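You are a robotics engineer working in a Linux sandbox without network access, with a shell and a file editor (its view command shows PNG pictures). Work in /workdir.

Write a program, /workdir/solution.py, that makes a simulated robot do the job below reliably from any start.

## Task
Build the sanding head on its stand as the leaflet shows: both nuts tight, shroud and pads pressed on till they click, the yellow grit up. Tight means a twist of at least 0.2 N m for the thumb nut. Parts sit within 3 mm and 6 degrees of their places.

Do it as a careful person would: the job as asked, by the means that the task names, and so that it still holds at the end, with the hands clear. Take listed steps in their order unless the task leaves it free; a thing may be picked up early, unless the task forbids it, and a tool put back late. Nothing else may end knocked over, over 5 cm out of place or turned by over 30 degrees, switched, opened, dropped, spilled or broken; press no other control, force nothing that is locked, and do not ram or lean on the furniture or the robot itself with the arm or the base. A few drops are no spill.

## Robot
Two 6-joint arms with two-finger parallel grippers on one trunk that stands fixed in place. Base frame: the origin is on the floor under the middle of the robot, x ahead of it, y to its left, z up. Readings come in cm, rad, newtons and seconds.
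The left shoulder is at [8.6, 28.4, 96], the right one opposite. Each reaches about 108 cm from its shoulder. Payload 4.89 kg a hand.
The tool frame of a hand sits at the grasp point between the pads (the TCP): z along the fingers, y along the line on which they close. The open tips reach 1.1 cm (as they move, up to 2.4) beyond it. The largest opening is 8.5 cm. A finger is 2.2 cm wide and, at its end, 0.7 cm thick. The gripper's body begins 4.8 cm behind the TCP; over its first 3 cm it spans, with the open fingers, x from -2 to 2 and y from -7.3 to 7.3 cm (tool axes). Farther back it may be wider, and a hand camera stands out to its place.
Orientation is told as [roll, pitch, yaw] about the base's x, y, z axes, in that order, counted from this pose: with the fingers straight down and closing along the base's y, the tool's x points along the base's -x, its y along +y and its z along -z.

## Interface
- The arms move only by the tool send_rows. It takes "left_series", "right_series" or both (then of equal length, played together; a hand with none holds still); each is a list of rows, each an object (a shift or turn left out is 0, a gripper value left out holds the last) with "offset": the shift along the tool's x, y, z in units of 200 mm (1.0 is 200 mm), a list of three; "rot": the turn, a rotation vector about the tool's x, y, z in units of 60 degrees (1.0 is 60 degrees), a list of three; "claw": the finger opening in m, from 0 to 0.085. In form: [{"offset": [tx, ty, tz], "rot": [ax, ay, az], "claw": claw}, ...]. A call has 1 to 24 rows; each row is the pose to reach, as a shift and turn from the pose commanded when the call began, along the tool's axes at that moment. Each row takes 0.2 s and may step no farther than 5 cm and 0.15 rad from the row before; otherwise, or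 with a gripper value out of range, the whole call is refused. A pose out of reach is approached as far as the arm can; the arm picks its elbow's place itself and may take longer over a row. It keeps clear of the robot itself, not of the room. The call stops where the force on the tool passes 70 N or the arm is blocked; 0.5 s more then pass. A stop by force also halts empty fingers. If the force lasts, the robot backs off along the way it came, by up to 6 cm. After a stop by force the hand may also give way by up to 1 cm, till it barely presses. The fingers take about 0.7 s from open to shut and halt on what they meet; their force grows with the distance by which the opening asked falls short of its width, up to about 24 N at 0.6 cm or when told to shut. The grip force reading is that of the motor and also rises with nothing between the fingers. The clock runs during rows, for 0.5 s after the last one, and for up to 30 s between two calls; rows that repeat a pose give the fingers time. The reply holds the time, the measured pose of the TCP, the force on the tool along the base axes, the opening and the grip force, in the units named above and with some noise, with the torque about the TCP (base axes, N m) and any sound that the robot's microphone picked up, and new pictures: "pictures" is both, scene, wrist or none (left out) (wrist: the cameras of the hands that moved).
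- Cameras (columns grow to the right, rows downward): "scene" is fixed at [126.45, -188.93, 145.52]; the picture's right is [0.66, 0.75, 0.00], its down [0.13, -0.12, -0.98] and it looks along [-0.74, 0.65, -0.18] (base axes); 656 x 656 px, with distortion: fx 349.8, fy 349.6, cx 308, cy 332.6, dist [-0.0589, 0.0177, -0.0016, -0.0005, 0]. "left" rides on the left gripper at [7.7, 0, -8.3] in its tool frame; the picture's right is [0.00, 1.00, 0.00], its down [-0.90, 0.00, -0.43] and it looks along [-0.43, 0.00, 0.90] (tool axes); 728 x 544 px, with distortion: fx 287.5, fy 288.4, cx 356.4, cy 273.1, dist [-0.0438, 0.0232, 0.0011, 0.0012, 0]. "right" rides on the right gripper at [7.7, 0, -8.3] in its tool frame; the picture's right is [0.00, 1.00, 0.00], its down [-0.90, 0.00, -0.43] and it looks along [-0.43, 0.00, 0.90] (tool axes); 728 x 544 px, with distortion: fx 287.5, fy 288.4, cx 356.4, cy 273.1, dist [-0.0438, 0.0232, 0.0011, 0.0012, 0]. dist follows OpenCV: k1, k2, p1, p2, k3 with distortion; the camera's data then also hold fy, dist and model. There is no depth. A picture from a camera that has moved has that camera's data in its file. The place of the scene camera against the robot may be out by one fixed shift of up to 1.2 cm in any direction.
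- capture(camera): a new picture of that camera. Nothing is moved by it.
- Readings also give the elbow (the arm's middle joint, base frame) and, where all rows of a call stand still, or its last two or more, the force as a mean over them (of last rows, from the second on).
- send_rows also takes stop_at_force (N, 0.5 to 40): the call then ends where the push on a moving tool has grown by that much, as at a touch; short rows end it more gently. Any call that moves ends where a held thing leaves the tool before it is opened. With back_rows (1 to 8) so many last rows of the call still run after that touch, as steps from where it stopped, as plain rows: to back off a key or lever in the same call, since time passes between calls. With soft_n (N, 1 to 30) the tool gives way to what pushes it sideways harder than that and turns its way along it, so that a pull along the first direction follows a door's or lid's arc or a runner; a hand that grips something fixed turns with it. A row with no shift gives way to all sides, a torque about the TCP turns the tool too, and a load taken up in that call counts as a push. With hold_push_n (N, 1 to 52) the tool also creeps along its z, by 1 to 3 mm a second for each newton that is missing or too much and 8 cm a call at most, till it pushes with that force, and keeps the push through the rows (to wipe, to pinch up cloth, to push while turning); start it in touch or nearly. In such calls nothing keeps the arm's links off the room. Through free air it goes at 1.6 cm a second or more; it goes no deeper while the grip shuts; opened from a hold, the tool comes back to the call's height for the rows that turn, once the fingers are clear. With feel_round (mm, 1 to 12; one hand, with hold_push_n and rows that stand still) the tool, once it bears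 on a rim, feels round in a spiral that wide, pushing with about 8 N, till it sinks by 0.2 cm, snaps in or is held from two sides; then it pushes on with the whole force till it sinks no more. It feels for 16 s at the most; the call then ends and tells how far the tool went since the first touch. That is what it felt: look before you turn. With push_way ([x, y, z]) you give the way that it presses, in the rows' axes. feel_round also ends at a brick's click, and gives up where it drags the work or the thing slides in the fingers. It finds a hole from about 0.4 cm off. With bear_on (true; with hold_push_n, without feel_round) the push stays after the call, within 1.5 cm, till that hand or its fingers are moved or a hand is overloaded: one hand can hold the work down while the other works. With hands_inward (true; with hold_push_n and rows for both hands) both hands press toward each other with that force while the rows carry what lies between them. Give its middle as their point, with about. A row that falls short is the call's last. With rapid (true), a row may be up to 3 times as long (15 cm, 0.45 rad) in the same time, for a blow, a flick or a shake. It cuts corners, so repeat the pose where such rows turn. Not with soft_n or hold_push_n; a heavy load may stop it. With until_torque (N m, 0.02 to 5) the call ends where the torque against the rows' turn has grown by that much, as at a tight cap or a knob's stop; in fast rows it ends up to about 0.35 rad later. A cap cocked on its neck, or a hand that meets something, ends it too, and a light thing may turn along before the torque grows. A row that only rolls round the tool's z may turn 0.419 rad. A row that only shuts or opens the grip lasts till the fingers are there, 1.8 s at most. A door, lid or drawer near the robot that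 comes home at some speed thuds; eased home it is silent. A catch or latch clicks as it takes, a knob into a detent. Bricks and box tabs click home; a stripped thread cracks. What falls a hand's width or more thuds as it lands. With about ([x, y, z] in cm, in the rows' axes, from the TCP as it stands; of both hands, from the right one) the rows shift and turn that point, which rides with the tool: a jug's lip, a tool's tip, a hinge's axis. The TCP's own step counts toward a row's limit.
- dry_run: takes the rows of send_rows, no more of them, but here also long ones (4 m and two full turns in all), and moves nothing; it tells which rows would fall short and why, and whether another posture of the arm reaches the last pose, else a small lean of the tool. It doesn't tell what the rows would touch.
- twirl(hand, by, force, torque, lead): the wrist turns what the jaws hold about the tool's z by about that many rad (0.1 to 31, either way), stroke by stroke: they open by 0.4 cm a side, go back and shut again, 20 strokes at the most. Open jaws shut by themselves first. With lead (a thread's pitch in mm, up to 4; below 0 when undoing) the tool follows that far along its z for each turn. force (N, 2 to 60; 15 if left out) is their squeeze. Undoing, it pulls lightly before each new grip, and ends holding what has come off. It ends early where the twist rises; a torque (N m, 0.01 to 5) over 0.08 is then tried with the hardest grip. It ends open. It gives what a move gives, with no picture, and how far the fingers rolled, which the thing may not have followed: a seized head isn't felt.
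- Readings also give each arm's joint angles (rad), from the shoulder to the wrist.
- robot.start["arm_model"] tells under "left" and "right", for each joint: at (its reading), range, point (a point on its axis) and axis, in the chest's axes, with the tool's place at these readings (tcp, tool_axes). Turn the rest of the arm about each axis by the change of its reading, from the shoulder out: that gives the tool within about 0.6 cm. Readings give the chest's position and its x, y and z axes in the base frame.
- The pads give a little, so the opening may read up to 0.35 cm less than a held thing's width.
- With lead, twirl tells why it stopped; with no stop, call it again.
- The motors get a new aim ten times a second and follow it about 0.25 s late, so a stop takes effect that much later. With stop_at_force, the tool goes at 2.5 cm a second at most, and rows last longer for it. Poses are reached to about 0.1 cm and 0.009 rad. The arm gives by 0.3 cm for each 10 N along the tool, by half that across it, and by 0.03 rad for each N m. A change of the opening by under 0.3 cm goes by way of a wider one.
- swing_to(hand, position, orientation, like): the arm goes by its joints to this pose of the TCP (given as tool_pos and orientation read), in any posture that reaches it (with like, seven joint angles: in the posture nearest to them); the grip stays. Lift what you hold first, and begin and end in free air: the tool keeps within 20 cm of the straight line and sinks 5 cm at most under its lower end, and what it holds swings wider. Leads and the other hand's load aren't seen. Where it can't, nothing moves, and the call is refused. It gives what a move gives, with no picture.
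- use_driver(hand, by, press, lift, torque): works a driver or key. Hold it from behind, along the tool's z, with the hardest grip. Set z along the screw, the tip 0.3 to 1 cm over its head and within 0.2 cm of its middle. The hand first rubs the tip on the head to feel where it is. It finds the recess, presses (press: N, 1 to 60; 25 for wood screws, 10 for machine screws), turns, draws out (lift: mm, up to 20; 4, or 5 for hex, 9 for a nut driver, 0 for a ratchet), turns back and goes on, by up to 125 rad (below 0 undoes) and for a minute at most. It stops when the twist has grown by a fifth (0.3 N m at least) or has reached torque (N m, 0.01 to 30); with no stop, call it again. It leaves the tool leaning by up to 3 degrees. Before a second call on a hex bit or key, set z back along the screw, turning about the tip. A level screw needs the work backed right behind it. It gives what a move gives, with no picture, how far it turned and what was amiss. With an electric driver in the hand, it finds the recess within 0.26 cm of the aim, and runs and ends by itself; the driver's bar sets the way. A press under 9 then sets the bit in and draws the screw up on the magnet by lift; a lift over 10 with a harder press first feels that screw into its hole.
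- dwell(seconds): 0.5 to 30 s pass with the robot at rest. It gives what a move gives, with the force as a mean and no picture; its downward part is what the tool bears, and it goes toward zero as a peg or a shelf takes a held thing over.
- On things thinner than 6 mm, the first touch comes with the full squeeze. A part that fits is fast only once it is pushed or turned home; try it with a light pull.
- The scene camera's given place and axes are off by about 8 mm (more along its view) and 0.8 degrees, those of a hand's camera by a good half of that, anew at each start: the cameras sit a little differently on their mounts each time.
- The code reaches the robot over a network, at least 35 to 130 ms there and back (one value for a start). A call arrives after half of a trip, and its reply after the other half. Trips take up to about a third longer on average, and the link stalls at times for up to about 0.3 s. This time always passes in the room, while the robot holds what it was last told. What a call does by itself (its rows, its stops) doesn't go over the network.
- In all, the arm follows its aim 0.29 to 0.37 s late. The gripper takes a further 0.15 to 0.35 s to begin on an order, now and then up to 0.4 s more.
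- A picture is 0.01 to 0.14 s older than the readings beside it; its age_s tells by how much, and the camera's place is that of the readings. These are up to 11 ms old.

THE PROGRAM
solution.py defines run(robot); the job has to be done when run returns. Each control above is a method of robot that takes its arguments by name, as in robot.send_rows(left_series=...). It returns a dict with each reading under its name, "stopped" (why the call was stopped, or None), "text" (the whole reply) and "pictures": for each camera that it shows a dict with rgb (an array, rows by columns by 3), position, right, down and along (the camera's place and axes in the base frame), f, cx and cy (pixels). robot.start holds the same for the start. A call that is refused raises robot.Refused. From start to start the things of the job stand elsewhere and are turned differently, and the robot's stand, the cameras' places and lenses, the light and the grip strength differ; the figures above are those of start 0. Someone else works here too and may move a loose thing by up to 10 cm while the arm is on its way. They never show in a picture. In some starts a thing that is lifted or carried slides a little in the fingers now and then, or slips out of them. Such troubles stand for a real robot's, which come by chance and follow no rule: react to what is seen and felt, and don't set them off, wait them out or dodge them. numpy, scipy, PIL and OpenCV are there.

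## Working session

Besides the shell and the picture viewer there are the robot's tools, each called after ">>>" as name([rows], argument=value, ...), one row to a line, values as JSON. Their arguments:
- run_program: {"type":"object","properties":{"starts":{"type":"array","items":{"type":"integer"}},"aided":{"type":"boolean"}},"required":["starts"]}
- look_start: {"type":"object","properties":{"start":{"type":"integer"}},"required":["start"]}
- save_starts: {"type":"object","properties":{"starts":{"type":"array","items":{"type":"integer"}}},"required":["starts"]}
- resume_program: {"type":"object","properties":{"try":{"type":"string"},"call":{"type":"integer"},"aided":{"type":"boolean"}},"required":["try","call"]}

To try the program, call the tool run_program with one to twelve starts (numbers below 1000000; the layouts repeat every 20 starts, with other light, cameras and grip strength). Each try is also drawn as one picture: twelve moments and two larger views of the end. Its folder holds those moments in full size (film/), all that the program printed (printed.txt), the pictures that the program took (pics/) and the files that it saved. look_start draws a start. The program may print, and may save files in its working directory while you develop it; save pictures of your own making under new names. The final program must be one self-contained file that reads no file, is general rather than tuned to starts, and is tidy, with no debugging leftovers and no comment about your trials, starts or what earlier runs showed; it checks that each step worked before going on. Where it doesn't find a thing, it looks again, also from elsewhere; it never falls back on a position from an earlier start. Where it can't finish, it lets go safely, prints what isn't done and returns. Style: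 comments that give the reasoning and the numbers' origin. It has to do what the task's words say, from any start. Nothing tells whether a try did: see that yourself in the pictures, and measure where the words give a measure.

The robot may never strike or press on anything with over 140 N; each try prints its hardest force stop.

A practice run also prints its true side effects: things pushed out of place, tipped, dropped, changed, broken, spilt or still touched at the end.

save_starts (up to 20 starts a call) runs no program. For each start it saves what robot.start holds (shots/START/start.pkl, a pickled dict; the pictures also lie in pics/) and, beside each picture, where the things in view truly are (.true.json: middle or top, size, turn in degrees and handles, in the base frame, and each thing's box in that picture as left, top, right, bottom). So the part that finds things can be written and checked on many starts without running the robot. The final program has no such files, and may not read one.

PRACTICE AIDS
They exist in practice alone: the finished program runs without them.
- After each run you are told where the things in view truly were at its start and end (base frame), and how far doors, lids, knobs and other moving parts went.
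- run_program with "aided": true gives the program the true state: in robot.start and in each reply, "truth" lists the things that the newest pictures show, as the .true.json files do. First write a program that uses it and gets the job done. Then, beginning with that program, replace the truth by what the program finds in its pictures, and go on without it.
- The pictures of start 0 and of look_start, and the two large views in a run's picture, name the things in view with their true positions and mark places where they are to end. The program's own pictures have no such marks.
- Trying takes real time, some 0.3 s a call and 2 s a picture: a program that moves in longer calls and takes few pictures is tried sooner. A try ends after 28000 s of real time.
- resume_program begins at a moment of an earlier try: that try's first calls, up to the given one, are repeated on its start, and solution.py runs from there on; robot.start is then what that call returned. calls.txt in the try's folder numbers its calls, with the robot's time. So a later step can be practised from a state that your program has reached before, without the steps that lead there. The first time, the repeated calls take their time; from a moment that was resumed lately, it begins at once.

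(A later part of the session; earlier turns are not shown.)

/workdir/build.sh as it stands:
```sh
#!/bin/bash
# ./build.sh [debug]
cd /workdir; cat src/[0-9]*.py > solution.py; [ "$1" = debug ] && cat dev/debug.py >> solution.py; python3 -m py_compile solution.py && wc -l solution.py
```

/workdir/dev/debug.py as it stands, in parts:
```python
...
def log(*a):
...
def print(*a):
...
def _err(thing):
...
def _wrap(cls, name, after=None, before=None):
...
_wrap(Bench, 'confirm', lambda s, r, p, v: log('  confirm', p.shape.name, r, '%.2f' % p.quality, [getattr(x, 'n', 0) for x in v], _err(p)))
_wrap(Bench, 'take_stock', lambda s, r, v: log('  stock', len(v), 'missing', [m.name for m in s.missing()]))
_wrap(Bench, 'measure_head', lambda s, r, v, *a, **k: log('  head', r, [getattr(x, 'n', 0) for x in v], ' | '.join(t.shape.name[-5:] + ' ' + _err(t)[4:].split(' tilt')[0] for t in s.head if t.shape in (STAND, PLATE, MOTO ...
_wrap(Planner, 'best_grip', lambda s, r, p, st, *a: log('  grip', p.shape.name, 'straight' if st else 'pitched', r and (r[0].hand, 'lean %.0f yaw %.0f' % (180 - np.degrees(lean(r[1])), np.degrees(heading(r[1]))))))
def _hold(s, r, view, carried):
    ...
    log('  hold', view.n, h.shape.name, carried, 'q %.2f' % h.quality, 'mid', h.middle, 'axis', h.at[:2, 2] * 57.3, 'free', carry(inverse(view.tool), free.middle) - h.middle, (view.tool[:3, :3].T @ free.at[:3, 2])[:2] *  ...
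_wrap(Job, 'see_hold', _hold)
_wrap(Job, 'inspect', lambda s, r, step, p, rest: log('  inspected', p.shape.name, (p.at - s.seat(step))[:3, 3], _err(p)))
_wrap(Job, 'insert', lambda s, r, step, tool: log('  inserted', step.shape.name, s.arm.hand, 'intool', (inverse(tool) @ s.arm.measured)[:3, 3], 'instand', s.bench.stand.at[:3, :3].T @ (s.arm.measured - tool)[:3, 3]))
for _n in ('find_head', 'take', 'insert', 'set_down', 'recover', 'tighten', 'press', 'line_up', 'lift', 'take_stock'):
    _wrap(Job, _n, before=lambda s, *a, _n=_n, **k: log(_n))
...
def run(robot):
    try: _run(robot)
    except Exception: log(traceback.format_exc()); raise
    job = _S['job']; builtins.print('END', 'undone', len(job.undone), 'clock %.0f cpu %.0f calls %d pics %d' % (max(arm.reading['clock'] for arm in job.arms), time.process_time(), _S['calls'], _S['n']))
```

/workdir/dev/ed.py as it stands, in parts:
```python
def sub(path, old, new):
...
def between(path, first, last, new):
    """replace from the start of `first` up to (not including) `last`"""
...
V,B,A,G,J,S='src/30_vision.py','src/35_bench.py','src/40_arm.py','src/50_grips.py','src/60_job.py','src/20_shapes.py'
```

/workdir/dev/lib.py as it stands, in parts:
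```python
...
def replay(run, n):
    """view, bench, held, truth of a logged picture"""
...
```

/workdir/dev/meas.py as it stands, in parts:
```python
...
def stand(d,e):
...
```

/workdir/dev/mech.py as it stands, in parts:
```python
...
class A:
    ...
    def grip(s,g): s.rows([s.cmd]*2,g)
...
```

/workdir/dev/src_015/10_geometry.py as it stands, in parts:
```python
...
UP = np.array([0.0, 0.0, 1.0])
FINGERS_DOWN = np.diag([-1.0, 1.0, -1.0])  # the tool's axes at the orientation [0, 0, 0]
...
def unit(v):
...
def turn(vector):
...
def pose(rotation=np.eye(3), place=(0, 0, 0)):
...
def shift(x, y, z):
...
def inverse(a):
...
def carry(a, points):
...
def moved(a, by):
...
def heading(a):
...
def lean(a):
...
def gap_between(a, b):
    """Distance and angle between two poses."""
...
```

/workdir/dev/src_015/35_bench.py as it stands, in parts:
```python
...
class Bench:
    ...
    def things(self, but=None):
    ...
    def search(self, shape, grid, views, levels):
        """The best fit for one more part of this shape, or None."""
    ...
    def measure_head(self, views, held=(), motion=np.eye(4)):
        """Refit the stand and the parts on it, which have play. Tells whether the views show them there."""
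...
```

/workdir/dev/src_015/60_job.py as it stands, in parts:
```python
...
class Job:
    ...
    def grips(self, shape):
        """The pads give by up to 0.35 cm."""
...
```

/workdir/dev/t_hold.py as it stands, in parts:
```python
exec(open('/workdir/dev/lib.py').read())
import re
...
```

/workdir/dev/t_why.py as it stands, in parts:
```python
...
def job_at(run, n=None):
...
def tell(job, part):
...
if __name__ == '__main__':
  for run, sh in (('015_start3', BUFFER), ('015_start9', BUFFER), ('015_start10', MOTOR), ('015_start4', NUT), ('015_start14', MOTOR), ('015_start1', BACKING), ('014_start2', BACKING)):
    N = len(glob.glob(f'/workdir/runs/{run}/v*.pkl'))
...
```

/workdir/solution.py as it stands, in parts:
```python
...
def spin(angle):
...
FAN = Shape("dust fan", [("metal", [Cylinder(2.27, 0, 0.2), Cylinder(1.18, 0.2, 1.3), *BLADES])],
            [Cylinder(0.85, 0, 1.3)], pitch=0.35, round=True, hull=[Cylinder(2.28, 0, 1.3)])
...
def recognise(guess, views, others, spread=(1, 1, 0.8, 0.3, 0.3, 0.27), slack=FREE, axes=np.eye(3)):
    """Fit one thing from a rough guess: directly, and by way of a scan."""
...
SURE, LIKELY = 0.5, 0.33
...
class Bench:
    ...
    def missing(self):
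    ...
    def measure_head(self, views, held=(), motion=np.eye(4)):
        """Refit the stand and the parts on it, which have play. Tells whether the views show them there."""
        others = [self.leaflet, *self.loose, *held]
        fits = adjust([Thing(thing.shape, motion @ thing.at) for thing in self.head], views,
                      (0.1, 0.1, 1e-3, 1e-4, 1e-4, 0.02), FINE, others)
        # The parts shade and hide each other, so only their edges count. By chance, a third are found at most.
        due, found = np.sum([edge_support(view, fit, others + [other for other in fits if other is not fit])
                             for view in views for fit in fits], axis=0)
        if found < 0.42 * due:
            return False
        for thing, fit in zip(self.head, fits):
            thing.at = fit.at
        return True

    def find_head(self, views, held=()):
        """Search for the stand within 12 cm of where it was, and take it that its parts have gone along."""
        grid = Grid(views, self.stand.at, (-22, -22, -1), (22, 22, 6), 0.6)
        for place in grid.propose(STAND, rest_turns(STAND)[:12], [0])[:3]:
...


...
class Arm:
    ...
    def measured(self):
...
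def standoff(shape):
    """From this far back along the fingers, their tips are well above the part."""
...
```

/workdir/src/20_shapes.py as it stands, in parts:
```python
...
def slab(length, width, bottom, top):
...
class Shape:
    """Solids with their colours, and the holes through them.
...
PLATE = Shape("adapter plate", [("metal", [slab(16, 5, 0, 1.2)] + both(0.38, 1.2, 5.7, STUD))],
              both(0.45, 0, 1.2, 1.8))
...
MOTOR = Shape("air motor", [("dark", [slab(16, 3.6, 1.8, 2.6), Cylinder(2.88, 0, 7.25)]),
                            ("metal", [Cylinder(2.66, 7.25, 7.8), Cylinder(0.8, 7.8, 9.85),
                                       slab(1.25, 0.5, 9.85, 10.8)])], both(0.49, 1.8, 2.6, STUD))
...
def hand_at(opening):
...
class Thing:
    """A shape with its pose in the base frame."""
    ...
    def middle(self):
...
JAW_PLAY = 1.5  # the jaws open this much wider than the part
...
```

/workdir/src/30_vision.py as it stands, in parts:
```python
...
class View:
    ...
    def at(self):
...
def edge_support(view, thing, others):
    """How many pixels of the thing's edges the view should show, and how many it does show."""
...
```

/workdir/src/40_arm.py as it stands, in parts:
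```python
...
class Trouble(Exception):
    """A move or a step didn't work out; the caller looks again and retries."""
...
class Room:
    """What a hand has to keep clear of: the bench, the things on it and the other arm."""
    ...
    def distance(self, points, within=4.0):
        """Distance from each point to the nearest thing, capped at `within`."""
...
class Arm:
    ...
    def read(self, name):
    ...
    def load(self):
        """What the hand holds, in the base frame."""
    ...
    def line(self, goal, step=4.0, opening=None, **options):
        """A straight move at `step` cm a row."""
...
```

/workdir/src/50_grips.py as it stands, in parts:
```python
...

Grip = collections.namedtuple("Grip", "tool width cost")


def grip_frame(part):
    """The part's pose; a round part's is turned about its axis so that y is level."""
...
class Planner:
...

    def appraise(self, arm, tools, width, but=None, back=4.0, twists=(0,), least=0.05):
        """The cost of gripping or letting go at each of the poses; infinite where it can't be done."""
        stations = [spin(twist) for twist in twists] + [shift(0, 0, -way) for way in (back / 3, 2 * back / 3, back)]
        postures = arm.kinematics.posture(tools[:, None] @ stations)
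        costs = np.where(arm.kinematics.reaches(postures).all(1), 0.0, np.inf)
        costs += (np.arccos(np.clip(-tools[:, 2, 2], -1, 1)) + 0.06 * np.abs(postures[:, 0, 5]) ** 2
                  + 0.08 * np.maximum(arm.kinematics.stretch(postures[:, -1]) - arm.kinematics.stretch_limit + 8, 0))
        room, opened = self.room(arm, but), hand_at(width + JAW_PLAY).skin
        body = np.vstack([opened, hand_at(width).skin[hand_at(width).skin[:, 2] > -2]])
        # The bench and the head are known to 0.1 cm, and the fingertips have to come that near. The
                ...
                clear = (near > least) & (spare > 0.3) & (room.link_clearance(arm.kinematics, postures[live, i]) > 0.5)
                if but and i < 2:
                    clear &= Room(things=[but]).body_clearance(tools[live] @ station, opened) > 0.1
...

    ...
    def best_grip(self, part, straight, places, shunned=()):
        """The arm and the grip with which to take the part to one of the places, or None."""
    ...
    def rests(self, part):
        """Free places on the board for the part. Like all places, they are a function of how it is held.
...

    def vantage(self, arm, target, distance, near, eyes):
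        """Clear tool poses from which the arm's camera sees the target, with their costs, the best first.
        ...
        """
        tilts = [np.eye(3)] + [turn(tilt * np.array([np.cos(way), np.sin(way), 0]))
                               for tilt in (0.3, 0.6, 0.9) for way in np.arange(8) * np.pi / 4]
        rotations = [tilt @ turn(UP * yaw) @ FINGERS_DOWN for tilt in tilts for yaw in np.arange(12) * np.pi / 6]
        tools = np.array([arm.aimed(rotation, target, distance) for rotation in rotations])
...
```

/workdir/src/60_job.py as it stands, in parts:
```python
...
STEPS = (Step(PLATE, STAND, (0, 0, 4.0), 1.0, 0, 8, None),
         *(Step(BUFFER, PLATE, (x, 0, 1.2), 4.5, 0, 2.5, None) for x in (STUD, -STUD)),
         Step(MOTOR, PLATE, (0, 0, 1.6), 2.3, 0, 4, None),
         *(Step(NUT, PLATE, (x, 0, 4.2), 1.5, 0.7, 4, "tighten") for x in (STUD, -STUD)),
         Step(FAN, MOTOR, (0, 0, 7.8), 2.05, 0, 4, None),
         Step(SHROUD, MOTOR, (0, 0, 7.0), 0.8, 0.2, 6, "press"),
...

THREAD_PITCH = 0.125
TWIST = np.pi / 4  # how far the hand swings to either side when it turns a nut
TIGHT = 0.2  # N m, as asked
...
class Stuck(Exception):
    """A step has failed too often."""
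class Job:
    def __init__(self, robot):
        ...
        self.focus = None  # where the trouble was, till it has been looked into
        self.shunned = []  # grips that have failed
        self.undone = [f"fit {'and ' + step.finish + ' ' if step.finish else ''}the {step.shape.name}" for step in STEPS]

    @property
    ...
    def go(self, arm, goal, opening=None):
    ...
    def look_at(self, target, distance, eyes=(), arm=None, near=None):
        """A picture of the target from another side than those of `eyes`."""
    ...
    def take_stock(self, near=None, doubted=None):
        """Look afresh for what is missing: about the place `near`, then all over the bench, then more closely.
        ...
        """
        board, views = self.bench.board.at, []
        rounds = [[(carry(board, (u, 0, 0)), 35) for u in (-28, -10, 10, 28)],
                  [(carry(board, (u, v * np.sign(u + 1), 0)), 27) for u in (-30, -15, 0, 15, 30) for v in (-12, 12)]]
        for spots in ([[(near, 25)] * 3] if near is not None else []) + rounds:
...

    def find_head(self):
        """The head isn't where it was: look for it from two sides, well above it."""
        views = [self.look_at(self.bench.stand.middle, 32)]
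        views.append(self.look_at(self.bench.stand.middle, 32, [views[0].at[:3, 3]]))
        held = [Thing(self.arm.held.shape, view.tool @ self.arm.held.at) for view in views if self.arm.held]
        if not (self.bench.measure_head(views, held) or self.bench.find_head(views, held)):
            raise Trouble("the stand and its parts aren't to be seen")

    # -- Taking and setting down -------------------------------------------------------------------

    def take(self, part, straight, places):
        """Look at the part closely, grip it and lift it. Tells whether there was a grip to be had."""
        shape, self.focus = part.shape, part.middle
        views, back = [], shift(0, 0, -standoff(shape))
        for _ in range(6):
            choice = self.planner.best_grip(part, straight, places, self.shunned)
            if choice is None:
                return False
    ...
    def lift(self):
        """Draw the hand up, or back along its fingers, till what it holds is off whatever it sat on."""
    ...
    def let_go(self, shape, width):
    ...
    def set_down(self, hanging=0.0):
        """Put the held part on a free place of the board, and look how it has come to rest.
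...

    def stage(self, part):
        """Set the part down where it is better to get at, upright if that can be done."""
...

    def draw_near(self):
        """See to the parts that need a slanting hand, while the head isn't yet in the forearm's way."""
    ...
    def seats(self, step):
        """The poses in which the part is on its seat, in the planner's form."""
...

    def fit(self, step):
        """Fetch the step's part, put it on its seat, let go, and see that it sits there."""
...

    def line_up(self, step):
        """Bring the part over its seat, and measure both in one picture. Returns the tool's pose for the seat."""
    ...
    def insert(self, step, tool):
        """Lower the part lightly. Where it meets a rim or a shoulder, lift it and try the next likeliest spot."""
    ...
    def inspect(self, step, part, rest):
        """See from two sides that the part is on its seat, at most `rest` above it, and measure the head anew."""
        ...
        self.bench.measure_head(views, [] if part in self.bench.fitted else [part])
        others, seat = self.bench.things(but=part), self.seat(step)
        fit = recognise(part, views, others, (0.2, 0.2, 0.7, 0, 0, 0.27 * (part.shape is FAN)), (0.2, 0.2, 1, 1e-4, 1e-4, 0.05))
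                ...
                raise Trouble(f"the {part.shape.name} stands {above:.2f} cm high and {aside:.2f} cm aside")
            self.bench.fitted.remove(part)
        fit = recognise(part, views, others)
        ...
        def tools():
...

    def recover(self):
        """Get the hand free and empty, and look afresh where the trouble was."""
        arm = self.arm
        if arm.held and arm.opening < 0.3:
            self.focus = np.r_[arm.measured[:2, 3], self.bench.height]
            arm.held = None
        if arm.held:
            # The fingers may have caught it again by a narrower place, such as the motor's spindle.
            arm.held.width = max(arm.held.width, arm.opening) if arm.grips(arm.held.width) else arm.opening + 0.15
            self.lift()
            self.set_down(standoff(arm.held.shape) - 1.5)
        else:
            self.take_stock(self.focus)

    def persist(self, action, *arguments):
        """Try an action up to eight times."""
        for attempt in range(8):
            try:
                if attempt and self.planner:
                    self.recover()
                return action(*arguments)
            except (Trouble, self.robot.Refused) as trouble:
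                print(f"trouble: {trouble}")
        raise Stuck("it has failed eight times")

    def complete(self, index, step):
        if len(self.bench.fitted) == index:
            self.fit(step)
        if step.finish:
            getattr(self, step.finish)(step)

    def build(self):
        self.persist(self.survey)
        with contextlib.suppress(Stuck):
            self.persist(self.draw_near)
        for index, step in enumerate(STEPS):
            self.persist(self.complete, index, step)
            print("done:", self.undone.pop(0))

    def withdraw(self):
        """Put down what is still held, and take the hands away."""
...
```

```bash
cd /workdir; cat > /tmp/e.py <<'EOF'
exec(open('/workdir/dev/ed.py').read())
sub(G, '''        costs += (np.arccos(np.clip(-tools[:, 2, 2], -1, 1)) + 0.06''', '''        leans = np.arccos(np.clip(-tools[:, 2, 2], -1, 1))
        costs += (0.7 * leans * (1 + leans) + 0.06''')
EOF
python3 /tmp/e.py
cat > dev/t_mc.py <<'EOF'
exec(open('/workdir/dev/t_why.py').read().split("if __name__")[0])
rng = np.random.default_rng(int(sys.argv[1])); out = collections.Counter()
runs = ['015_start5', '015_start7', '015_start8', '015_start11', '015_start13', '014_start0']
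def states(run):
    seen = {}
    for f in sorted(glob.glob(f'/workdir/runs/{run}/v*.pkl'))[14::3]:
        d = load(f); k = sum(h for _, _, h in d['state']) - 1
        if not d['held'] and len(d['state']) == 12: seen.setdefault(k, int(f[-7:-4]))
    return seen
ST = {r: states(r) for r in runs}
for trial in range(int(sys.argv[2])):
    run = runs[rng.integers(len(runs))]; k = rng.choice([k for k in ST[run] if k < 10]); job, _ = job_at(run, ST[run][k]); B = job.bench; step = STEPS[k]; sh = step.shape
    p = [q for q in B.loose if q.shape is sh][0]; others = B.things(but=p)
    while True:
        near = rng.random() < 0.6
        u, v = rng.normal(0, (11, 8)) if near else (rng.uniform(-38, 38), rng.uniform(-20, 24))
        way = rng.choice([0, np.pi / 2, np.pi] if sh.round else [0, np.pi / 2] if sh is MOTOR else [0, 0, np.pi] if sh is not PLATE else [0, 2.05])
        R = turn(UP * rng.uniform(0, 7)) @ turn([way, 0, 0]); pts = (sh.skin - sh.middle) @ R.T; c = carry(B.board.at, [u, v, 0])
        level = 1.15 if abs(u) < 8 and abs(v) < 4.5 else 0 if abs(u) < 28.5 and abs(v) < 12.5 else -1.2
        c[2] += level - pts[:, 2].min(); p.at = pose(R, c - R @ sh.middle)
        if Room(things=[B.board, *others]).distance(carry(p.at, sh.skin)).min() > -0.01: break
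    straight = job.planner.best_grip(p, True, job.seats(step))
    s = 'straight' if straight else tell(job, p)[0]; key = s.split()[0] if s[0] in 'sN' else 'staged'; out[key] += 1
    if key == 'NONE': print(run[-7:], k, sh.name, 'way %.0f' % np.degrees(way), 'uv %.0f %.0f' % (u, v), 'lev', level, 'xy', c[:2].round(0), 'yaw %.0f' % np.degrees(heading(inverse(B.board.at) @ p.at)), flush=True)
print(out)
EOF
export OMP_NUM_THREADS=1 OPENBLAS_NUM_THREADS=1; (python3 dev/t_mc.py 1 150 > /tmp/m1 & python3 dev/t_mc.py 2 150 > /tmp/m2; wait); cat /tmp/m1 /tmp/m2
```

```text
_start8 2 rubber buffer way 90 uv 2 4 lev 1.15 xy [67.  0.] yaw 30
_start8 5 thumb nut way 180 uv -5 2 lev 1.15 xy [60.  3.] yaw -108
start13 4 thumb nut way 0 uv 30 23 lev -1.2 xy [107.   1.] yaw 146
_start5 9 abrasive pad way 0 uv -6 2 lev 1.15 xy [64. 22.] yaw 75
start11 5 thumb nut way 180 uv 38 22 lev -1.2 xy [112.  -6.] yaw -47
_start8 2 rubber buffer way 90 uv 5 -3 lev 1.15 xy [64. -8.] yaw -121
_start8 5 thumb nut way 0 uv -3 -4 lev 1.15 xy [58. -2.] yaw -93
_start5 1 rubber buffer way 180 uv 7 24 lev -1.2 xy [88. 28.] yaw -58
start11 9 abrasive pad way 0 uv -25 23 lev -1.2 xy [68. 39.] yaw -84
_start5 1 rubber buffer way 0 uv -4 1 lev 1.15 xy [63. 19.] yaw 33
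start11 0 adapter plate way 117 uv -27 0 lev 0 xy [51. 24.] yaw -99
Counter({'staged': 83, 'straight': 56, 'NONE': 11})
_start7 1 rubber buffer way 90 uv -20 1 lev 0 xy [49.  5.] yaw 121
_start7 1 rubber buffer way 0 uv -14 12 lev 0 xy [61.  9.] yaw 8
start13 5 thumb nut way 180 uv -5 2 lev 1.15 xy [67. 11.] yaw 127
_start7 4 thumb nut way 0 uv -5 1 lev 1.15 xy [60. -4.] yaw -55
_start5 8 backing pad way 0 uv 32 3 lev -1.2 xy [91. -5.] yaw -86
start11 6 dust fan way 90 uv 21 23 lev -1.2 xy [100.   6.] yaw 171
start11 9 abrasive pad way 0 uv 24 8 lev 0 xy [92. -6.] yaw -1
_start7 2 rubber buffer way 90 uv -6 -0 lev 1.15 xy [58. -5.] yaw -8
start11 6 dust fan way 0 uv 9 22 lev -1.2 xy [91. 14.] yaw 60
start11 9 abrasive pad way 180 uv 2 21 lev -1.2 xy [86. 19.] yaw 1
_start5 9 abrasive pad way 0 uv 38 13 lev -1.2 xy [102.  -2.] yaw 6
_start7 0 adapter plate way 117 uv -27 -0 lev 0 xy [44. 10.] yaw 37
start13 1 rubber buffer way 90 uv -26 2 lev 0 xy [52. 25.] yaw 80
_start7 9 abrasive pad way 0 uv -22 24 lev -1.2 xy [64. 23.] yaw 30
_start0 1 rubber buffer way 0 uv 6 2 lev 1.15 xy [69.  9.] yaw -7
_start5 0 adapter plate way 117 uv 2 -2 lev 1.15 xy [66. 13.] yaw -94
start11 8 backing pad way 180 uv 22 23 lev -1.2 xy [101.   5.] yaw 61
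Counter({'staged': 84, 'straight': 49, 'NONE': 17})
```

```bash
cd /workdir; cat > /tmp/e.py <<'EOF'
exec(open('/workdir/dev/ed.py').read())
sub(G, '''twists=(0,), least=0.05):
        """The cost of gripping or letting go at each of the poses; infinite where it can't be done."""
''', '''twists=(0,), least=0.05, shut=False):
        """The cost of gripping or letting go at each of the poses; infinite where it can't be done.

        The open fingers have to pass the part `but`; fingers that stay `shut` may touch it.
        """
''')
sub(G, 'hand_at(width + JAW_PLAY).skin\n        body', 'hand_at(0 if shut else width + JAW_PLAY).skin\n        body')
sub(G, 'if but and i < 2:', 'if but and i < 2 and not shut:')
sub(G, '''    def vantage(self''', '''    def best_shove(self, part, shunned=()):
        """For a part that can't be gripped: the arm, and its shut fingers' poses before and after a push, or None.

        The push should take the part to where there is room above it, and nearer if it is far.
        """
        room, skin = self.room(self.active, part), carry(part.at, part.shape.skin)
        hand, merits = hand_at(0).skin, {}
        for angle, length in itertools.product(np.arange(24) * np.pi / 12, (2.5, 5)):
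            way = turn(UP * angle)[:, 0]
            end = part.middle + way * length
            u, v, _ = carry(inverse(self.bench.board.at), end)
            blocked = room.distance(skin + 0.4 * UP + np.linspace(0.5, length, 5)[:, None, None] * way).min() < -0.1
            if not blocked and abs(u) < 42 and v > -17:  # it stays well on the bench
                headroom = Room(things=room.things).distance(end + UP * np.arange(2.5, 10)[:, None], 8) / np.arange(2.5, 10) ** 0.3
                merits[angle, length] = headroom.min() - 0.5 * max(np.hypot(*end[:2]) - 82, 0) + 0.1 * length
        for angle, length in sorted(merits, key=merits.get, reverse=True):
            way, tools = turn(UP * angle)[:, 0], []
            for tilt, yaw, height in itertools.product(TILTS, angle + np.arange(4) * np.pi / 2, (0.3, 0.8, 1.5)):
                rotation = tilt @ turn(UP * yaw) @ FINGERS_DOWN
                points = hand @ rotation.T
                lowest = points[points[:, 2].argsort()[:8]]
                tool = pose(rotation, np.r_[part.middle[:2] - lowest[:, :2].mean(0), skin[:, 2].min() + height - lowest[0, 2]])
                if height < 0.7 * np.ptp(skin[:, 2]):
                    while (gap := part.distance(points + tool[:3, 3]).min()) < 0.5:
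                        tool[:3, 3] -= way * (0.7 - gap)
                    tools.append(tool)
            starts, push = np.array(tools), pose(place=way * (length + 0.6) / 2)
            starts = starts[[all(gap_between(start, failed)[0] > 1 for failed in shunned) for start in starts]]
            costs = np.array([self.appraise(arm, starts, 0, shut=True) for arm in self.arms])
            for arm, row in zip(self.arms, costs):
                live = np.flatnonzero(row < np.inf)
                row[live] += sum(self.appraise(arm, by @ starts[live], 0, part, shut=True) for by in (push, push @ push))
            if (costs < np.inf).any():
                side, i = np.unravel_index(costs.argmin(), costs.shape)
                return self.arms[side], starts[i], push @ push @ starts[i]
        return None

    def vantage(self''')
sub(G, '''        tilts = [np.eye(3)] + [turn(tilt * np.array([np.cos(way), np.sin(way), 0]))
                               for tilt in (0.3, 0.6, 0.9) for way in np.arange(8) * np.pi / 4]
        rotations = [tilt @ turn(UP * yaw) @ FINGERS_DOWN for tilt in tilts''', '''        rotations = [tilt @ turn(UP * yaw) @ FINGERS_DOWN for tilt in TILTS''')
sub(G, '''Grip = collections.namedtuple("Grip", "tool width cost")
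''', '''Grip = collections.namedtuple("Grip", "tool width cost")
TILTS = [np.eye(3)] + [turn(tilt * np.array([np.cos(way), np.sin(way), 0]))
                       for tilt in (0.3, 0.6, 0.9) for way in np.arange(8) * np.pi / 4]
''')
between(J, '    def stage(self, part):', '    def draw_near', '''    def shove(self, part):
        """Push the part a few cm with the shut fingers. Returns where it should be then."""
        choice = self.planner.best_shove(part, self.shunned)
        if choice is None:
            raise Trouble(f"no hand can get at the {part.shape.name}")
        arm, start, end = choice
        self.shunned.append(start)
        self.go(arm, start @ shift(0, 0, -4), 0)
        if not arm.line(start, 0.25, stop_at_force=4):
            arm.line(end, 0.25, stop_at_force=8)  # the stand takes some 30 N to move
        way = (arm.commanded - start)[:3, 3] * (1, 1, 0)
        arm.line(moved(arm.commanded, -0.5 * unit(way)))
        arm.line(arm.commanded @ shift(0, 0, -4), 1.0)
        part.at = moved(part.at, way - 0.6 * unit(way))

    def stage(self, part):
        """Get the part to where it is better to get at, and upright if that can be done."""
        if self.take(part, False, self.planner.rests(part)):
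            self.set_down()
            return
        if np.linalg.norm(part.middle - self.searched) < 3:  # else its pose may just have been misread
            self.shove(part)
        self.take_stock(part.middle, part)

''')
sub(J, 'Push the part a few cm with the shut fingers. Returns where it should be then.', 'Push the part a few cm with the shut fingers.')
sub(J, '''        self.shunned = []  # grips that have failed
''', '''        self.searched = np.zeros(3)  # the place that was last searched closely
        self.shunned = []  # grips that have failed, and pushes that have been tried
''')
sub(J, '''        board, views = self.bench.board.at, []
''', '''        board, views = self.bench.board.at, []
        self.searched = self.searched if near is None else near
''')
sub('dev/t_mc.py', '''    if key == 'NONE': print(''', '''    log = ''
    if key == 'NONE':
        shun = []
        for n in range(5):
            t = time.time(); r = job.planner.best_shove(p, shun)
            if not r: log += ' noshove %.0fs' % (time.time() - t); out['stuck'] += 1; break
            arm, a, b = r; w = (b - a)[:3, 3]; p.at = moved(p.at, w - 0.6 * unit(w)); shun.append(a)
            q = carry(p.at, sh.skin); lv = max(l for l, th in ((1.15, Shape('x', [('wood', [slab(17, 10, -9, 30)])])), (0, Shape('x', [('wood', [slab(58, 26, -9, 30)])])), (-1.2, None)) if th is None or Thing(th, B.board.at).distance(q).min() < 0)
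            p.at = moved(p.at, UP * (B.board.at[2, 3] + lv - q[:, 2].min()))
            log += ' shove(l%.0f %.0fs)->%.0f,%.0f' % (180 - np.degrees(lean(a)), time.time() - t, *carry(inverse(B.board.at), p.middle)[:2])
            if job.planner.best_grip(p, True, job.seats(step)) or tell(job, p)[1]: log += ' OK'; break
        else: out['stuck'] += 1
    if key == 'NONE': print(''')
sub('dev/t_mc.py', "p.at)), flush", "p.at)), log, flush")
EOF
python3 /tmp/e.py
export OMP_NUM_THREADS=1 OPENBLAS_NUM_THREADS=1; (python3 dev/t_mc.py 1 150 > /tmp/m1 & python3 dev/t_mc.py 2 150 > /tmp/m2; wait); cat /tmp/m1 /tmp/m2
```

```text
_start8 2 rubber buffer way 90 uv 2 4 lev 1.15 xy [67.  0.] yaw 30  shove(l52 1s)->2,9 OK
_start8 5 thumb nut way 180 uv -5 2 lev 1.15 xy [60.  3.] yaw -108  noshove 17s
start13 4 thumb nut way 0 uv 30 23 lev -1.2 xy [107.   1.] yaw 146  noshove 5s
_start5 9 abrasive pad way 0 uv -6 2 lev 1.15 xy [64. 22.] yaw 75  shove(l34 5s)->-9,-1 OK
start11 5 thumb nut way 180 uv 38 22 lev -1.2 xy [112.  -6.] yaw -47  noshove 4s
_start8 2 rubber buffer way 90 uv 5 -3 lev 1.15 xy [64. -8.] yaw -121  shove(l52 10s)->3,-3 shove(l52 8s)->5,-3 shove(l52 15s)->8,-2 shove(l52 18s)->8,1 shove(l34 4s)->8,6 OK
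_start8 5 thumb nut way 0 uv -3 -4 lev 1.15 xy [58. -2.] yaw -93  shove(l52 12s)->-6,-2 noshove 18s
_start5 1 rubber buffer way 180 uv 7 24 lev -1.2 xy [88. 28.] yaw -58  noshove 5s
start11 9 abrasive pad way 0 uv -25 23 lev -1.2 xy [68. 39.] yaw -84  shove(l17 2s)->-25,25 shove(l17 4s)->-23,24 shove(l34 3s)->-20,24 noshove 5s
_start5 1 rubber buffer way 0 uv -4 1 lev 1.15 xy [63. 19.] yaw 33  noshove 11s
start11 0 adapter plate way 117 uv -27 0 lev 0 xy [51. 24.] yaw -99  shove(l34 1s)->-24,-4 OK
Counter({'staged': 83, 'straight': 56, 'NONE': 11, 'stuck': 7})
_start7 1 rubber buffer way 90 uv -20 1 lev 0 xy [49.  5.] yaw 121  shove(l17 1s)->-17,-4 OK
_start7 1 rubber buffer way 0 uv -14 12 lev 0 xy [61.  9.] yaw 8  shove(l52 0s)->-12,16 OK
start13 5 thumb nut way 180 uv -5 2 lev 1.15 xy [67. 11.] yaw 127  noshove 15s
_start7 4 thumb nut way 0 uv -5 1 lev 1.15 xy [60. -4.] yaw -55  noshove 14s
_start5 8 backing pad way 0 uv 32 3 lev -1.2 xy [91. -5.] yaw -86  noshove 5s
start11 6 dust fan way 90 uv 21 23 lev -1.2 xy [100.   6.] yaw 171  shove(l52 4s)->22,25 noshove 6s
start11 9 abrasive pad way 0 uv 24 8 lev 0 xy [92. -6.] yaw -1  shove(l34 0s)->20,4 OK
_start7 2 rubber buffer way 90 uv -6 -0 lev 1.15 xy [58. -5.] yaw -8  noshove 16s
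start11 6 dust fan way 0 uv 9 22 lev -1.2 xy [91. 14.] yaw 60  noshove 4s
start11 9 abrasive pad way 180 uv 2 21 lev -1.2 xy [86. 19.] yaw 1  noshove 4s
_start5 9 abrasive pad way 0 uv 38 13 lev -1.2 xy [102.  -2.] yaw 6  shove(l52 2s)->35,13 shove(l52 1s)->38,9 shove(l52 0s)->35,5 OK
_start7 0 adapter plate way 117 uv -27 -0 lev 0 xy [44. 10.] yaw 37  shove(l52 1s)->-31,1 OK
start13 1 rubber buffer way 90 uv -26 2 lev 0 xy [52. 25.] yaw 80  shove(l34 4s)->-21,3 OK
_start7 9 abrasive pad way 0 uv -22 24 lev -1.2 xy [64. 23.] yaw 30  shove(l17 4s)->-19,24 shove(l34 3s)->-17,25 shove(l52 2s)->-14,25 noshove 5s
_start0 1 rubber buffer way 0 uv 6 2 lev 1.15 xy [69.  9.] yaw -7  shove(l52 12s)->9,1 OK
_start5 0 adapter plate way 117 uv 2 -2 lev 1.15 xy [66. 13.] yaw -94  shove(l52 1s)->6,-5 OK
start11 8 backing pad way 180 uv 22 23 lev -1.2 xy [101.   5.] yaw 61  shove(l34 4s)->23,25 shove(l52 8s)->23,28 noshove 12s
Counter({'staged': 84, 'straight': 49, 'NONE': 17, 'stuck': 9})
```

```bash
cd /workdir; cat > dev/t_head.py <<'EOF'
exec(open('/workdir/dev/lib.py').read())
import re
R = collections.defaultdict(list)
for f in sorted(glob.glob('/workdir/runs/015_*/log.txt'))[int(sys.argv[1])::2]:
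    run = f.split('/')[-2]
    for l in open(f):
        m = re.search(r' head True \[(.*?)\]', l)
        if not m: continue
        ns = [int(x) for x in m.group(1).split(',')]; rs = [replay(run, n) for n in ns]; views = [r[0] for r in rs]; B = rs[-1][1]; held = [r[2] for r in rs if r[2]]
        if not B.fitted: continue
        B.measure_head(views, held); others = [B.leaflet, *B.loose, *held]
        for t in B.head:
            due, found = np.sum([edge_support(v, t, others + [o for o in B.head if o is not t]) for v in views], axis=0)
            R[t.shape.name, min(len(B.fitted), 4), len(views)].append((due, found / max(due, 1)))
for k, v in sorted(R.items()):
    v = np.array(v)
    if k[0] in ('adapter plate', 'stand', 'rubber buffer'): print(k, len(v), 'due', np.percentile(v[:, 0], (0, 50)).round(), 'ratio', np.percentile(v[:, 1], (0, 10, 50)).round(2))
if sys.argv[1] == '0':
    for n in range(42, 46):
        v, B, h, tr = replay('015_start14', n); ok = B.measure_head([v]); print(n, ok, [(t.shape.name[-5:], np.round(edge_support(v, t, [o for o in B.head if o is not t]))) for t in B.head], [(t['name'][-5:], t['centre'], t['tilt']) for t in tr if t['name'] in ('adapter plate', 'rubber buffer')])
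EOF
export OMP_NUM_THREADS=1 OPENBLAS_NUM_THREADS=1; (python3 dev/t_head.py 0 > /tmp/m1 & python3 dev/t_head.py 1 > /tmp/m2; wait); cat /tmp/m1 /tmp/m2
```

```text
('adapter plate', 1, 1) 6 due [734. 911.] ratio [0.74 0.75 0.91]
('adapter plate', 1, 2) 6 due [ 788. 1608.] ratio [0.78 0.8  0.86]
('adapter plate', 2, 1) 5 due [397. 433.] ratio [0.64 0.68 0.77]
('adapter plate', 2, 2) 5 due [1143. 1248.] ratio [0.71 0.72 0.81]
('adapter plate', 3, 1) 5 due [39. 52.] ratio [0.48 0.56 0.88]
('adapter plate', 3, 2) 4 due [ 874. 1169.] ratio [0.58 0.58 0.6 ]
('adapter plate', 4, 1) 40 due [  0. 270.] ratio [0.   0.75 0.87]
('adapter plate', 4, 2) 39 due [ 44. 561.] ratio [0.4  0.64 0.81]
('rubber buffer', 2, 1) 5 due [ 0. 29.] ratio [0.   0.35 0.93]
('rubber buffer', 2, 2) 5 due [ 90. 192.] ratio [0.87 0.9  0.93]
('rubber buffer', 3, 1) 10 due [ 0. 14.] ratio [0.   0.   0.19]
('rubber buffer', 3, 2) 8 due [199. 225.] ratio [0.07 0.07 0.12]
('rubber buffer', 4, 1) 80 due [0. 0.] ratio [0. 0. 0.]
('rubber buffer', 4, 2) 78 due [0. 0.] ratio [0. 0. 0.]
('stand', 1, 1) 6 due [741. 753.] ratio [0.78 0.81 0.87]
('stand', 1, 2) 6 due [ 927. 1552.] ratio [0.82 0.83 0.86]
('stand', 2, 1) 5 due [412. 595.] ratio [0.93 0.93 0.95]
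('stand', 2, 2) 5 due [1108. 1263.] ratio [0.9  0.9  0.92]
('stand', 3, 1) 5 due [342. 343.] ratio [0.93 0.94 0.95]
('stand', 3, 2) 4 due [ 853. 1154.] ratio [0.78 0.78 0.81]
('stand', 4, 1) 40 due [  0. 402.] ratio [0.   0.88 0.94]
('stand', 4, 2) 39 due [230. 790.] ratio [0.51 0.81 0.94]
42 True [('stand', array([442., 234.])), ('plate', array([318., 157.])), ('uffer', array([0., 0.])), ('uffer', array([97., 20.]))] [('plate', [57.5, 2.8, 81.2], 25), ('uffer', [53.2, 6.5, 77.9], 25), ('uffer', [62.1, -1.2, 83.4], 25)]
43 True [('stand', array([566., 502.])), ('plate', array([519., 229.])), ('uffer', array([101.,   3.])), ('uffer', array([53.,  0.]))] [('plate', [57.5, 2.8, 81.2], 25), ('uffer', [53.2, 6.5, 77.9], 25), ('uffer', [62.1, -1.2, 83.4], 25)]
44 True [('stand', array([0., 0.])), ('plate', array([0., 0.])), ('uffer', array([0., 0.])), ('uffer', array([0., 0.]))] [('plate', [57.5, 2.8, 81.2], 25), ('uffer', [53.2, 6.5, 77.9], 25), ('uffer', [62.1, -1.2, 83.4], 25)]
45 True [('stand', array([180., 114.])), ('plate', array([99., 28.])), ('uffer', array([0., 0.])), ('uffer', array([53.,  2.]))] [('plate', [57.5, 2.8, 81.2], 25), ('uffer', [53.2, 6.5, 77.9], 25), ('uffer', [62.1, -1.2, 83.4], 25)]
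('adapter plate', 1, 1) 5 due [778. 849.] ratio [0.69 0.76 0.88]
('adapter plate', 1, 2) 5 due [1470. 1675.] ratio [0.72 0.75 0.8 ]
('adapter plate', 2, 1) 4 due [474. 835.] ratio [0.78 0.79 0.83]
('adapter plate', 2, 2) 4 due [1541. 1713.] ratio [0.82 0.82 0.83]
('adapter plate', 3, 1) 3 due [46. 56.] ratio [0.8  0.8  0.81]
('adapter plate', 3, 2) 3 due [1151. 1166.] ratio [0.61 0.61 0.62]
('adapter plate', 4, 1) 22 due [161. 284.] ratio [0.71 0.76 0.87]
('adapter plate', 4, 2) 22 due [195. 543.] ratio [0.48 0.66 0.76]
('rubber buffer', 2, 1) 4 due [ 29. 184.] ratio [0.92 0.92 0.93]
('rubber buffer', 2, 2) 4 due [164. 396.] ratio [0.9  0.9  0.91]
('rubber buffer', 3, 1) 6 due [ 0. 13.] ratio [0.  0.  0.3]
('rubber buffer', 3, 2) 6 due [210. 236.] ratio [0.07 0.08 0.11]
('rubber buffer', 4, 1) 44 due [0. 0.] ratio [0. 0. 0.]
('rubber buffer', 4, 2) 44 due [0. 0.] ratio [0. 0. 0.]
('stand', 1, 1) 5 due [616. 800.] ratio [0.78 0.81 0.89]
('stand', 1, 2) 5 due [1243. 1564.] ratio [0.8  0.81 0.84]
('stand', 2, 1) 4 due [589. 711.] ratio [0.86 0.87 0.9 ]
('stand', 2, 2) 4 due [1345. 1416.] ratio [0.89 0.89 0.9 ]
('stand', 3, 1) 3 due [347. 357.] ratio [0.96 0.96 0.97]
('stand', 3, 2) 3 due [1161. 1163.] ratio [0.81 0.81 0.83]
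('stand', 4, 1) 22 due [222. 404.] ratio [0.78 0.84 0.93]
('stand', 4, 2) 22 due [409. 854.] ratio [0.57 0.84 0.9 ]
```

```bash
cd /workdir; cat > /tmp/e.py <<'EOF'
exec(open('/workdir/dev/ed.py').read())
sub(B, '''        if found < 0.42 * due:
''', '''        if found < 0.42 * due + 20:
''')
sub(B, '''    def find_head(self, views, held=()):''', '''    def review_head(self, views):
        """Strike off the first fitted part that the views don't bear out, and all fitted after it.

        Seated parts show 0.7 or more of their edges, a plate that has been knocked askew up to half.
        """
        for index, part in enumerate(self.fitted):
            due, found = np.sum([edge_support(view, part, self.things(but=part)) for view in views], axis=0)
            if found < 0.6 * due - 10:
                del self.fitted[index:]
                break

    def find_head(self, views, held=()):''')
between(J, '    def find_head(self):', '    # -- Taking', '''    def find_head(self):
        """Look for the head from two sides, well above it.

        Till the nuts hold them together, a knock may have thrown its parts off.
        """
        bench, views = self.bench, [self.look_at(self.bench.stand.middle, 30)]
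        views.append(self.look_at(bench.stand.middle, 30, [views[0].at[:3, 3]]))
        held = [Thing(self.arm.held.shape, view.tool @ self.arm.held.at) for view in views if self.arm.held]
        found = bench.measure_head(views, held) or bench.find_head(views, held)
        if self.done < FIRM and not held:
            bench.review_head(views)
            self.done = min(self.done, len(bench.fitted))
            found = bench.measure_head(views) or bench.find_head(views)
        if not found:
            raise Trouble("the stand and its parts aren't to be seen")

''')
sub(J, '''THREAD_PITCH = 0.125
''', '''FIRM = 4  # with this many steps done, the motor's weight keeps the head on the stand
THREAD_PITCH = 0.125
''')
sub(J, "Till the nuts hold them together, a knock may have thrown its parts off.", "While it is still light, a knock may have thrown its parts off the stand.")
sub(J, '''        self.undone = [f"fit {'and ' + step.finish + ' ' if step.finish else ''}the {step.shape.name}" for step in STEPS]
''', '''        self.done = 0  # how many of the steps
        self.troubles = 0
''')
between(J, '    def fit(self, step):', '    def line_up', '''    def sits(self, step, part, rest):
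        """Whether the part is on its seat, at most `rest` above it."""
        seat = self.seat(step)
        aside, above = np.linalg.norm((part.at - seat)[:2, 3]), (part.at - seat)[2, 3]
        askew = 0 if part.shape.round else abs(np.sin(heading(part.at) - heading(seat)))
        return aside < 0.28 and -0.25 < above < rest + 0.22 and max(askew, lean(part.at)) < 0.07

    def fetch(self, step):
        """Take the step's part in a straight grip. Returns it instead where it has fallen onto its seat."""
        for _ in range(7):
            if not any(part.shape is step.shape for part in self.bench.loose):
                self.take_stock()
            parts = [part for part in self.bench.loose if part.shape is step.shape]
            if not parts:
                raise Trouble(f"no {step.shape.name} is to be found")
            parts.sort(key=lambda part: lean(part.at) + 0.01 * np.linalg.norm(part.middle - self.seat(step)[:3, 3]))
            for part in parts:
                if self.sits(step, part, step.rest):
                    self.bench.loose.remove(part)
                    return part
            if any(self.take(part, True, self.seats(step)) for part in parts):
                return None
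            self.stage(parts[0])
        raise Trouble(f"the {step.shape.name} can't be gripped straight")

    def fit(self, step):
        """Put the step's part on its seat, let go, and see that it sits there."""
        part = self.fetch(step)
        if part is None:
            self.sounds.clear()
            self.insert(step, self.line_up(step))
            part = self.arm.load
            self.let_go(step.shape, self.arm.held.width)
        seat = self.seat(step)
        part.at = moved(seat @ spin(heading(part.at) - heading(seat)), UP * step.rest)
        self.inspect(step, part, step.rest)
        self.bench.fitted.append(part)

''')
between(J, '        others, seat = self.bench.things(but=part), self.seat(step)', '            self.bench.fitted.remove(part)', '''        others = self.bench.things(but=part)
        fit = recognise(part, views, others, (0.2, 0.2, 0.7, 0, 0, 0.27 * (part.shape is FAN)), (0.2, 0.2, 1, 1e-4, 1e-4, 0.05))
        above = (fit.at - self.seat(step))[2, 3]
        if fit.quality > LIKELY and self.sits(step, fit, rest):
            part.at = moved(fit.at, UP * (min(max(above, 0), rest) - above))
            return
        if part in self.bench.fitted:
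            if fit.quality > LIKELY:
                raise Trouble(f"the {part.shape.name} isn't home, and stands {above:.2f} cm high")
''')
between(J, '    def recover(self):', None, '''    def recover(self):
        """Get the hand free and empty, and look afresh where the trouble was."""
        arm = self.arm
        if arm.held and arm.opening < 0.3:
            self.focus = np.r_[arm.measured[:2, 3], self.bench.height]
            arm.held = None
        if arm.held:
            if not arm.grips(arm.held.width):  # the fingers have caught it again by a narrower place
                arm.held.width = arm.opening + 0.15
            self.lift()
            self.set_down(standoff(arm.held.shape) - 1.5)
        if 0 < len(self.bench.fitted) <= FIRM:
            self.find_head()
        if self.bench.missing():
            self.take_stock(self.focus)

    def persist(self, action):
        """Try an action up to ten times, unless the whole job has gone wrong too often."""
        for attempt in range(10):
            try:
                if attempt and self.planner:
                    self.recover()
                return action()
            except (Trouble, self.robot.Refused) as trouble:
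                print(f"trouble: {trouble}")
                self.troubles += 1
            if self.troubles > 50:
                break
        raise Stuck("it has gone wrong too often")

    def next_step(self):
        step = STEPS[self.done]
        if len(self.bench.fitted) == self.done:
            self.fit(step)
        if step.finish:
            getattr(self, step.finish)(step)
        self.done += 1
        print("done:", describe(step))

    def build(self):
        self.persist(self.survey)
        with contextlib.suppress(Stuck):
            self.persist(self.draw_near)
        while self.done < len(STEPS):
            self.persist(self.next_step)

    def withdraw(self):
        """Put down what is still held, and take the hands away."""
        for action in (self.set_down, self.lower) if self.planner else ():
            with contextlib.suppress(Trouble, self.robot.Refused):
                if self.arm.held:
                    action()
        with contextlib.suppress(Trouble, self.robot.Refused):
            if self.planner:
                self.go(self.arm, self.arm.home)


def describe(step):
    return f"fit {'and ' + step.finish + ' ' if step.finish else ''}the {step.shape.name}"


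def run(robot):
    job = Job(robot)
    try:
        job.build()
    except Stuck as reason:
        print(f"Giving up: {reason}. Not done: {', '.join(map(describe, STEPS[job.done:]))}.")
    finally:
        job.withdraw()
''')
sub(J, '''    def shove(self, part):''', '''    def lower(self):
        """The last resort: lower the held part where it is till it touches something, and let go."""
        arm = self.arm
        arm.line(moved(arm.commanded, UP * (self.bench.height - arm.commanded[2, 3])), 0.3, stop_at_force=4)
        self.let_go(arm.held.shape, arm.held.width)

    def shove(self, part):''')
D='dev/debug.py'
sub(D, "'undone', len(job.undone)", "'undone', 10 - job.done")
sub(D, "'lean %.0f yaw %.0f' % (180 - np.degrees(lean(r[1])), np.degrees(heading(r[1])))", "'w %.1f lean %.0f yaw %.0f' % (r[1].width, 180 - np.degrees(lean(r[1].tool)), np.degrees(heading(r[1].tool)))")
sub(D, "'take_stock'):", "'take_stock', 'shove'):")
sub(D, "[m.name for m in s.missing()]))", "[m.name for m in s.missing()], [(p.shape.name[-5:], '%.2f' % p.quality, _err(p)[4:]) for p in s.loose if p not in _S['before'] and _S['n'] > 14]), lambda s, v: _S.update(before=list(s.loose)))")
sub(D, "_wrap(Job, 'see_hold', _hold)", "_wrap(Job, 'see_hold', _hold)\n_wrap(Bench, 'review_head', lambda s, r, v: log('  review', len(s.fitted)))")
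EOF
python3 /tmp/e.py; ./build.sh debug; python3 dev/t_survey.py 015_start15 15 | tail -13 | head -2; sed -n '/def recover/,/def persist/p' src/60_job.py >/dev/null; python3 -m pyflakes solution.py 2>/dev/null | head
```

```text
2193 solution.py
pic 14 2.651717443
65.61614818 450.28 MB
```

```bash
cd /workdir; ./build.sh debug
```

```text
2193 solution.py
```

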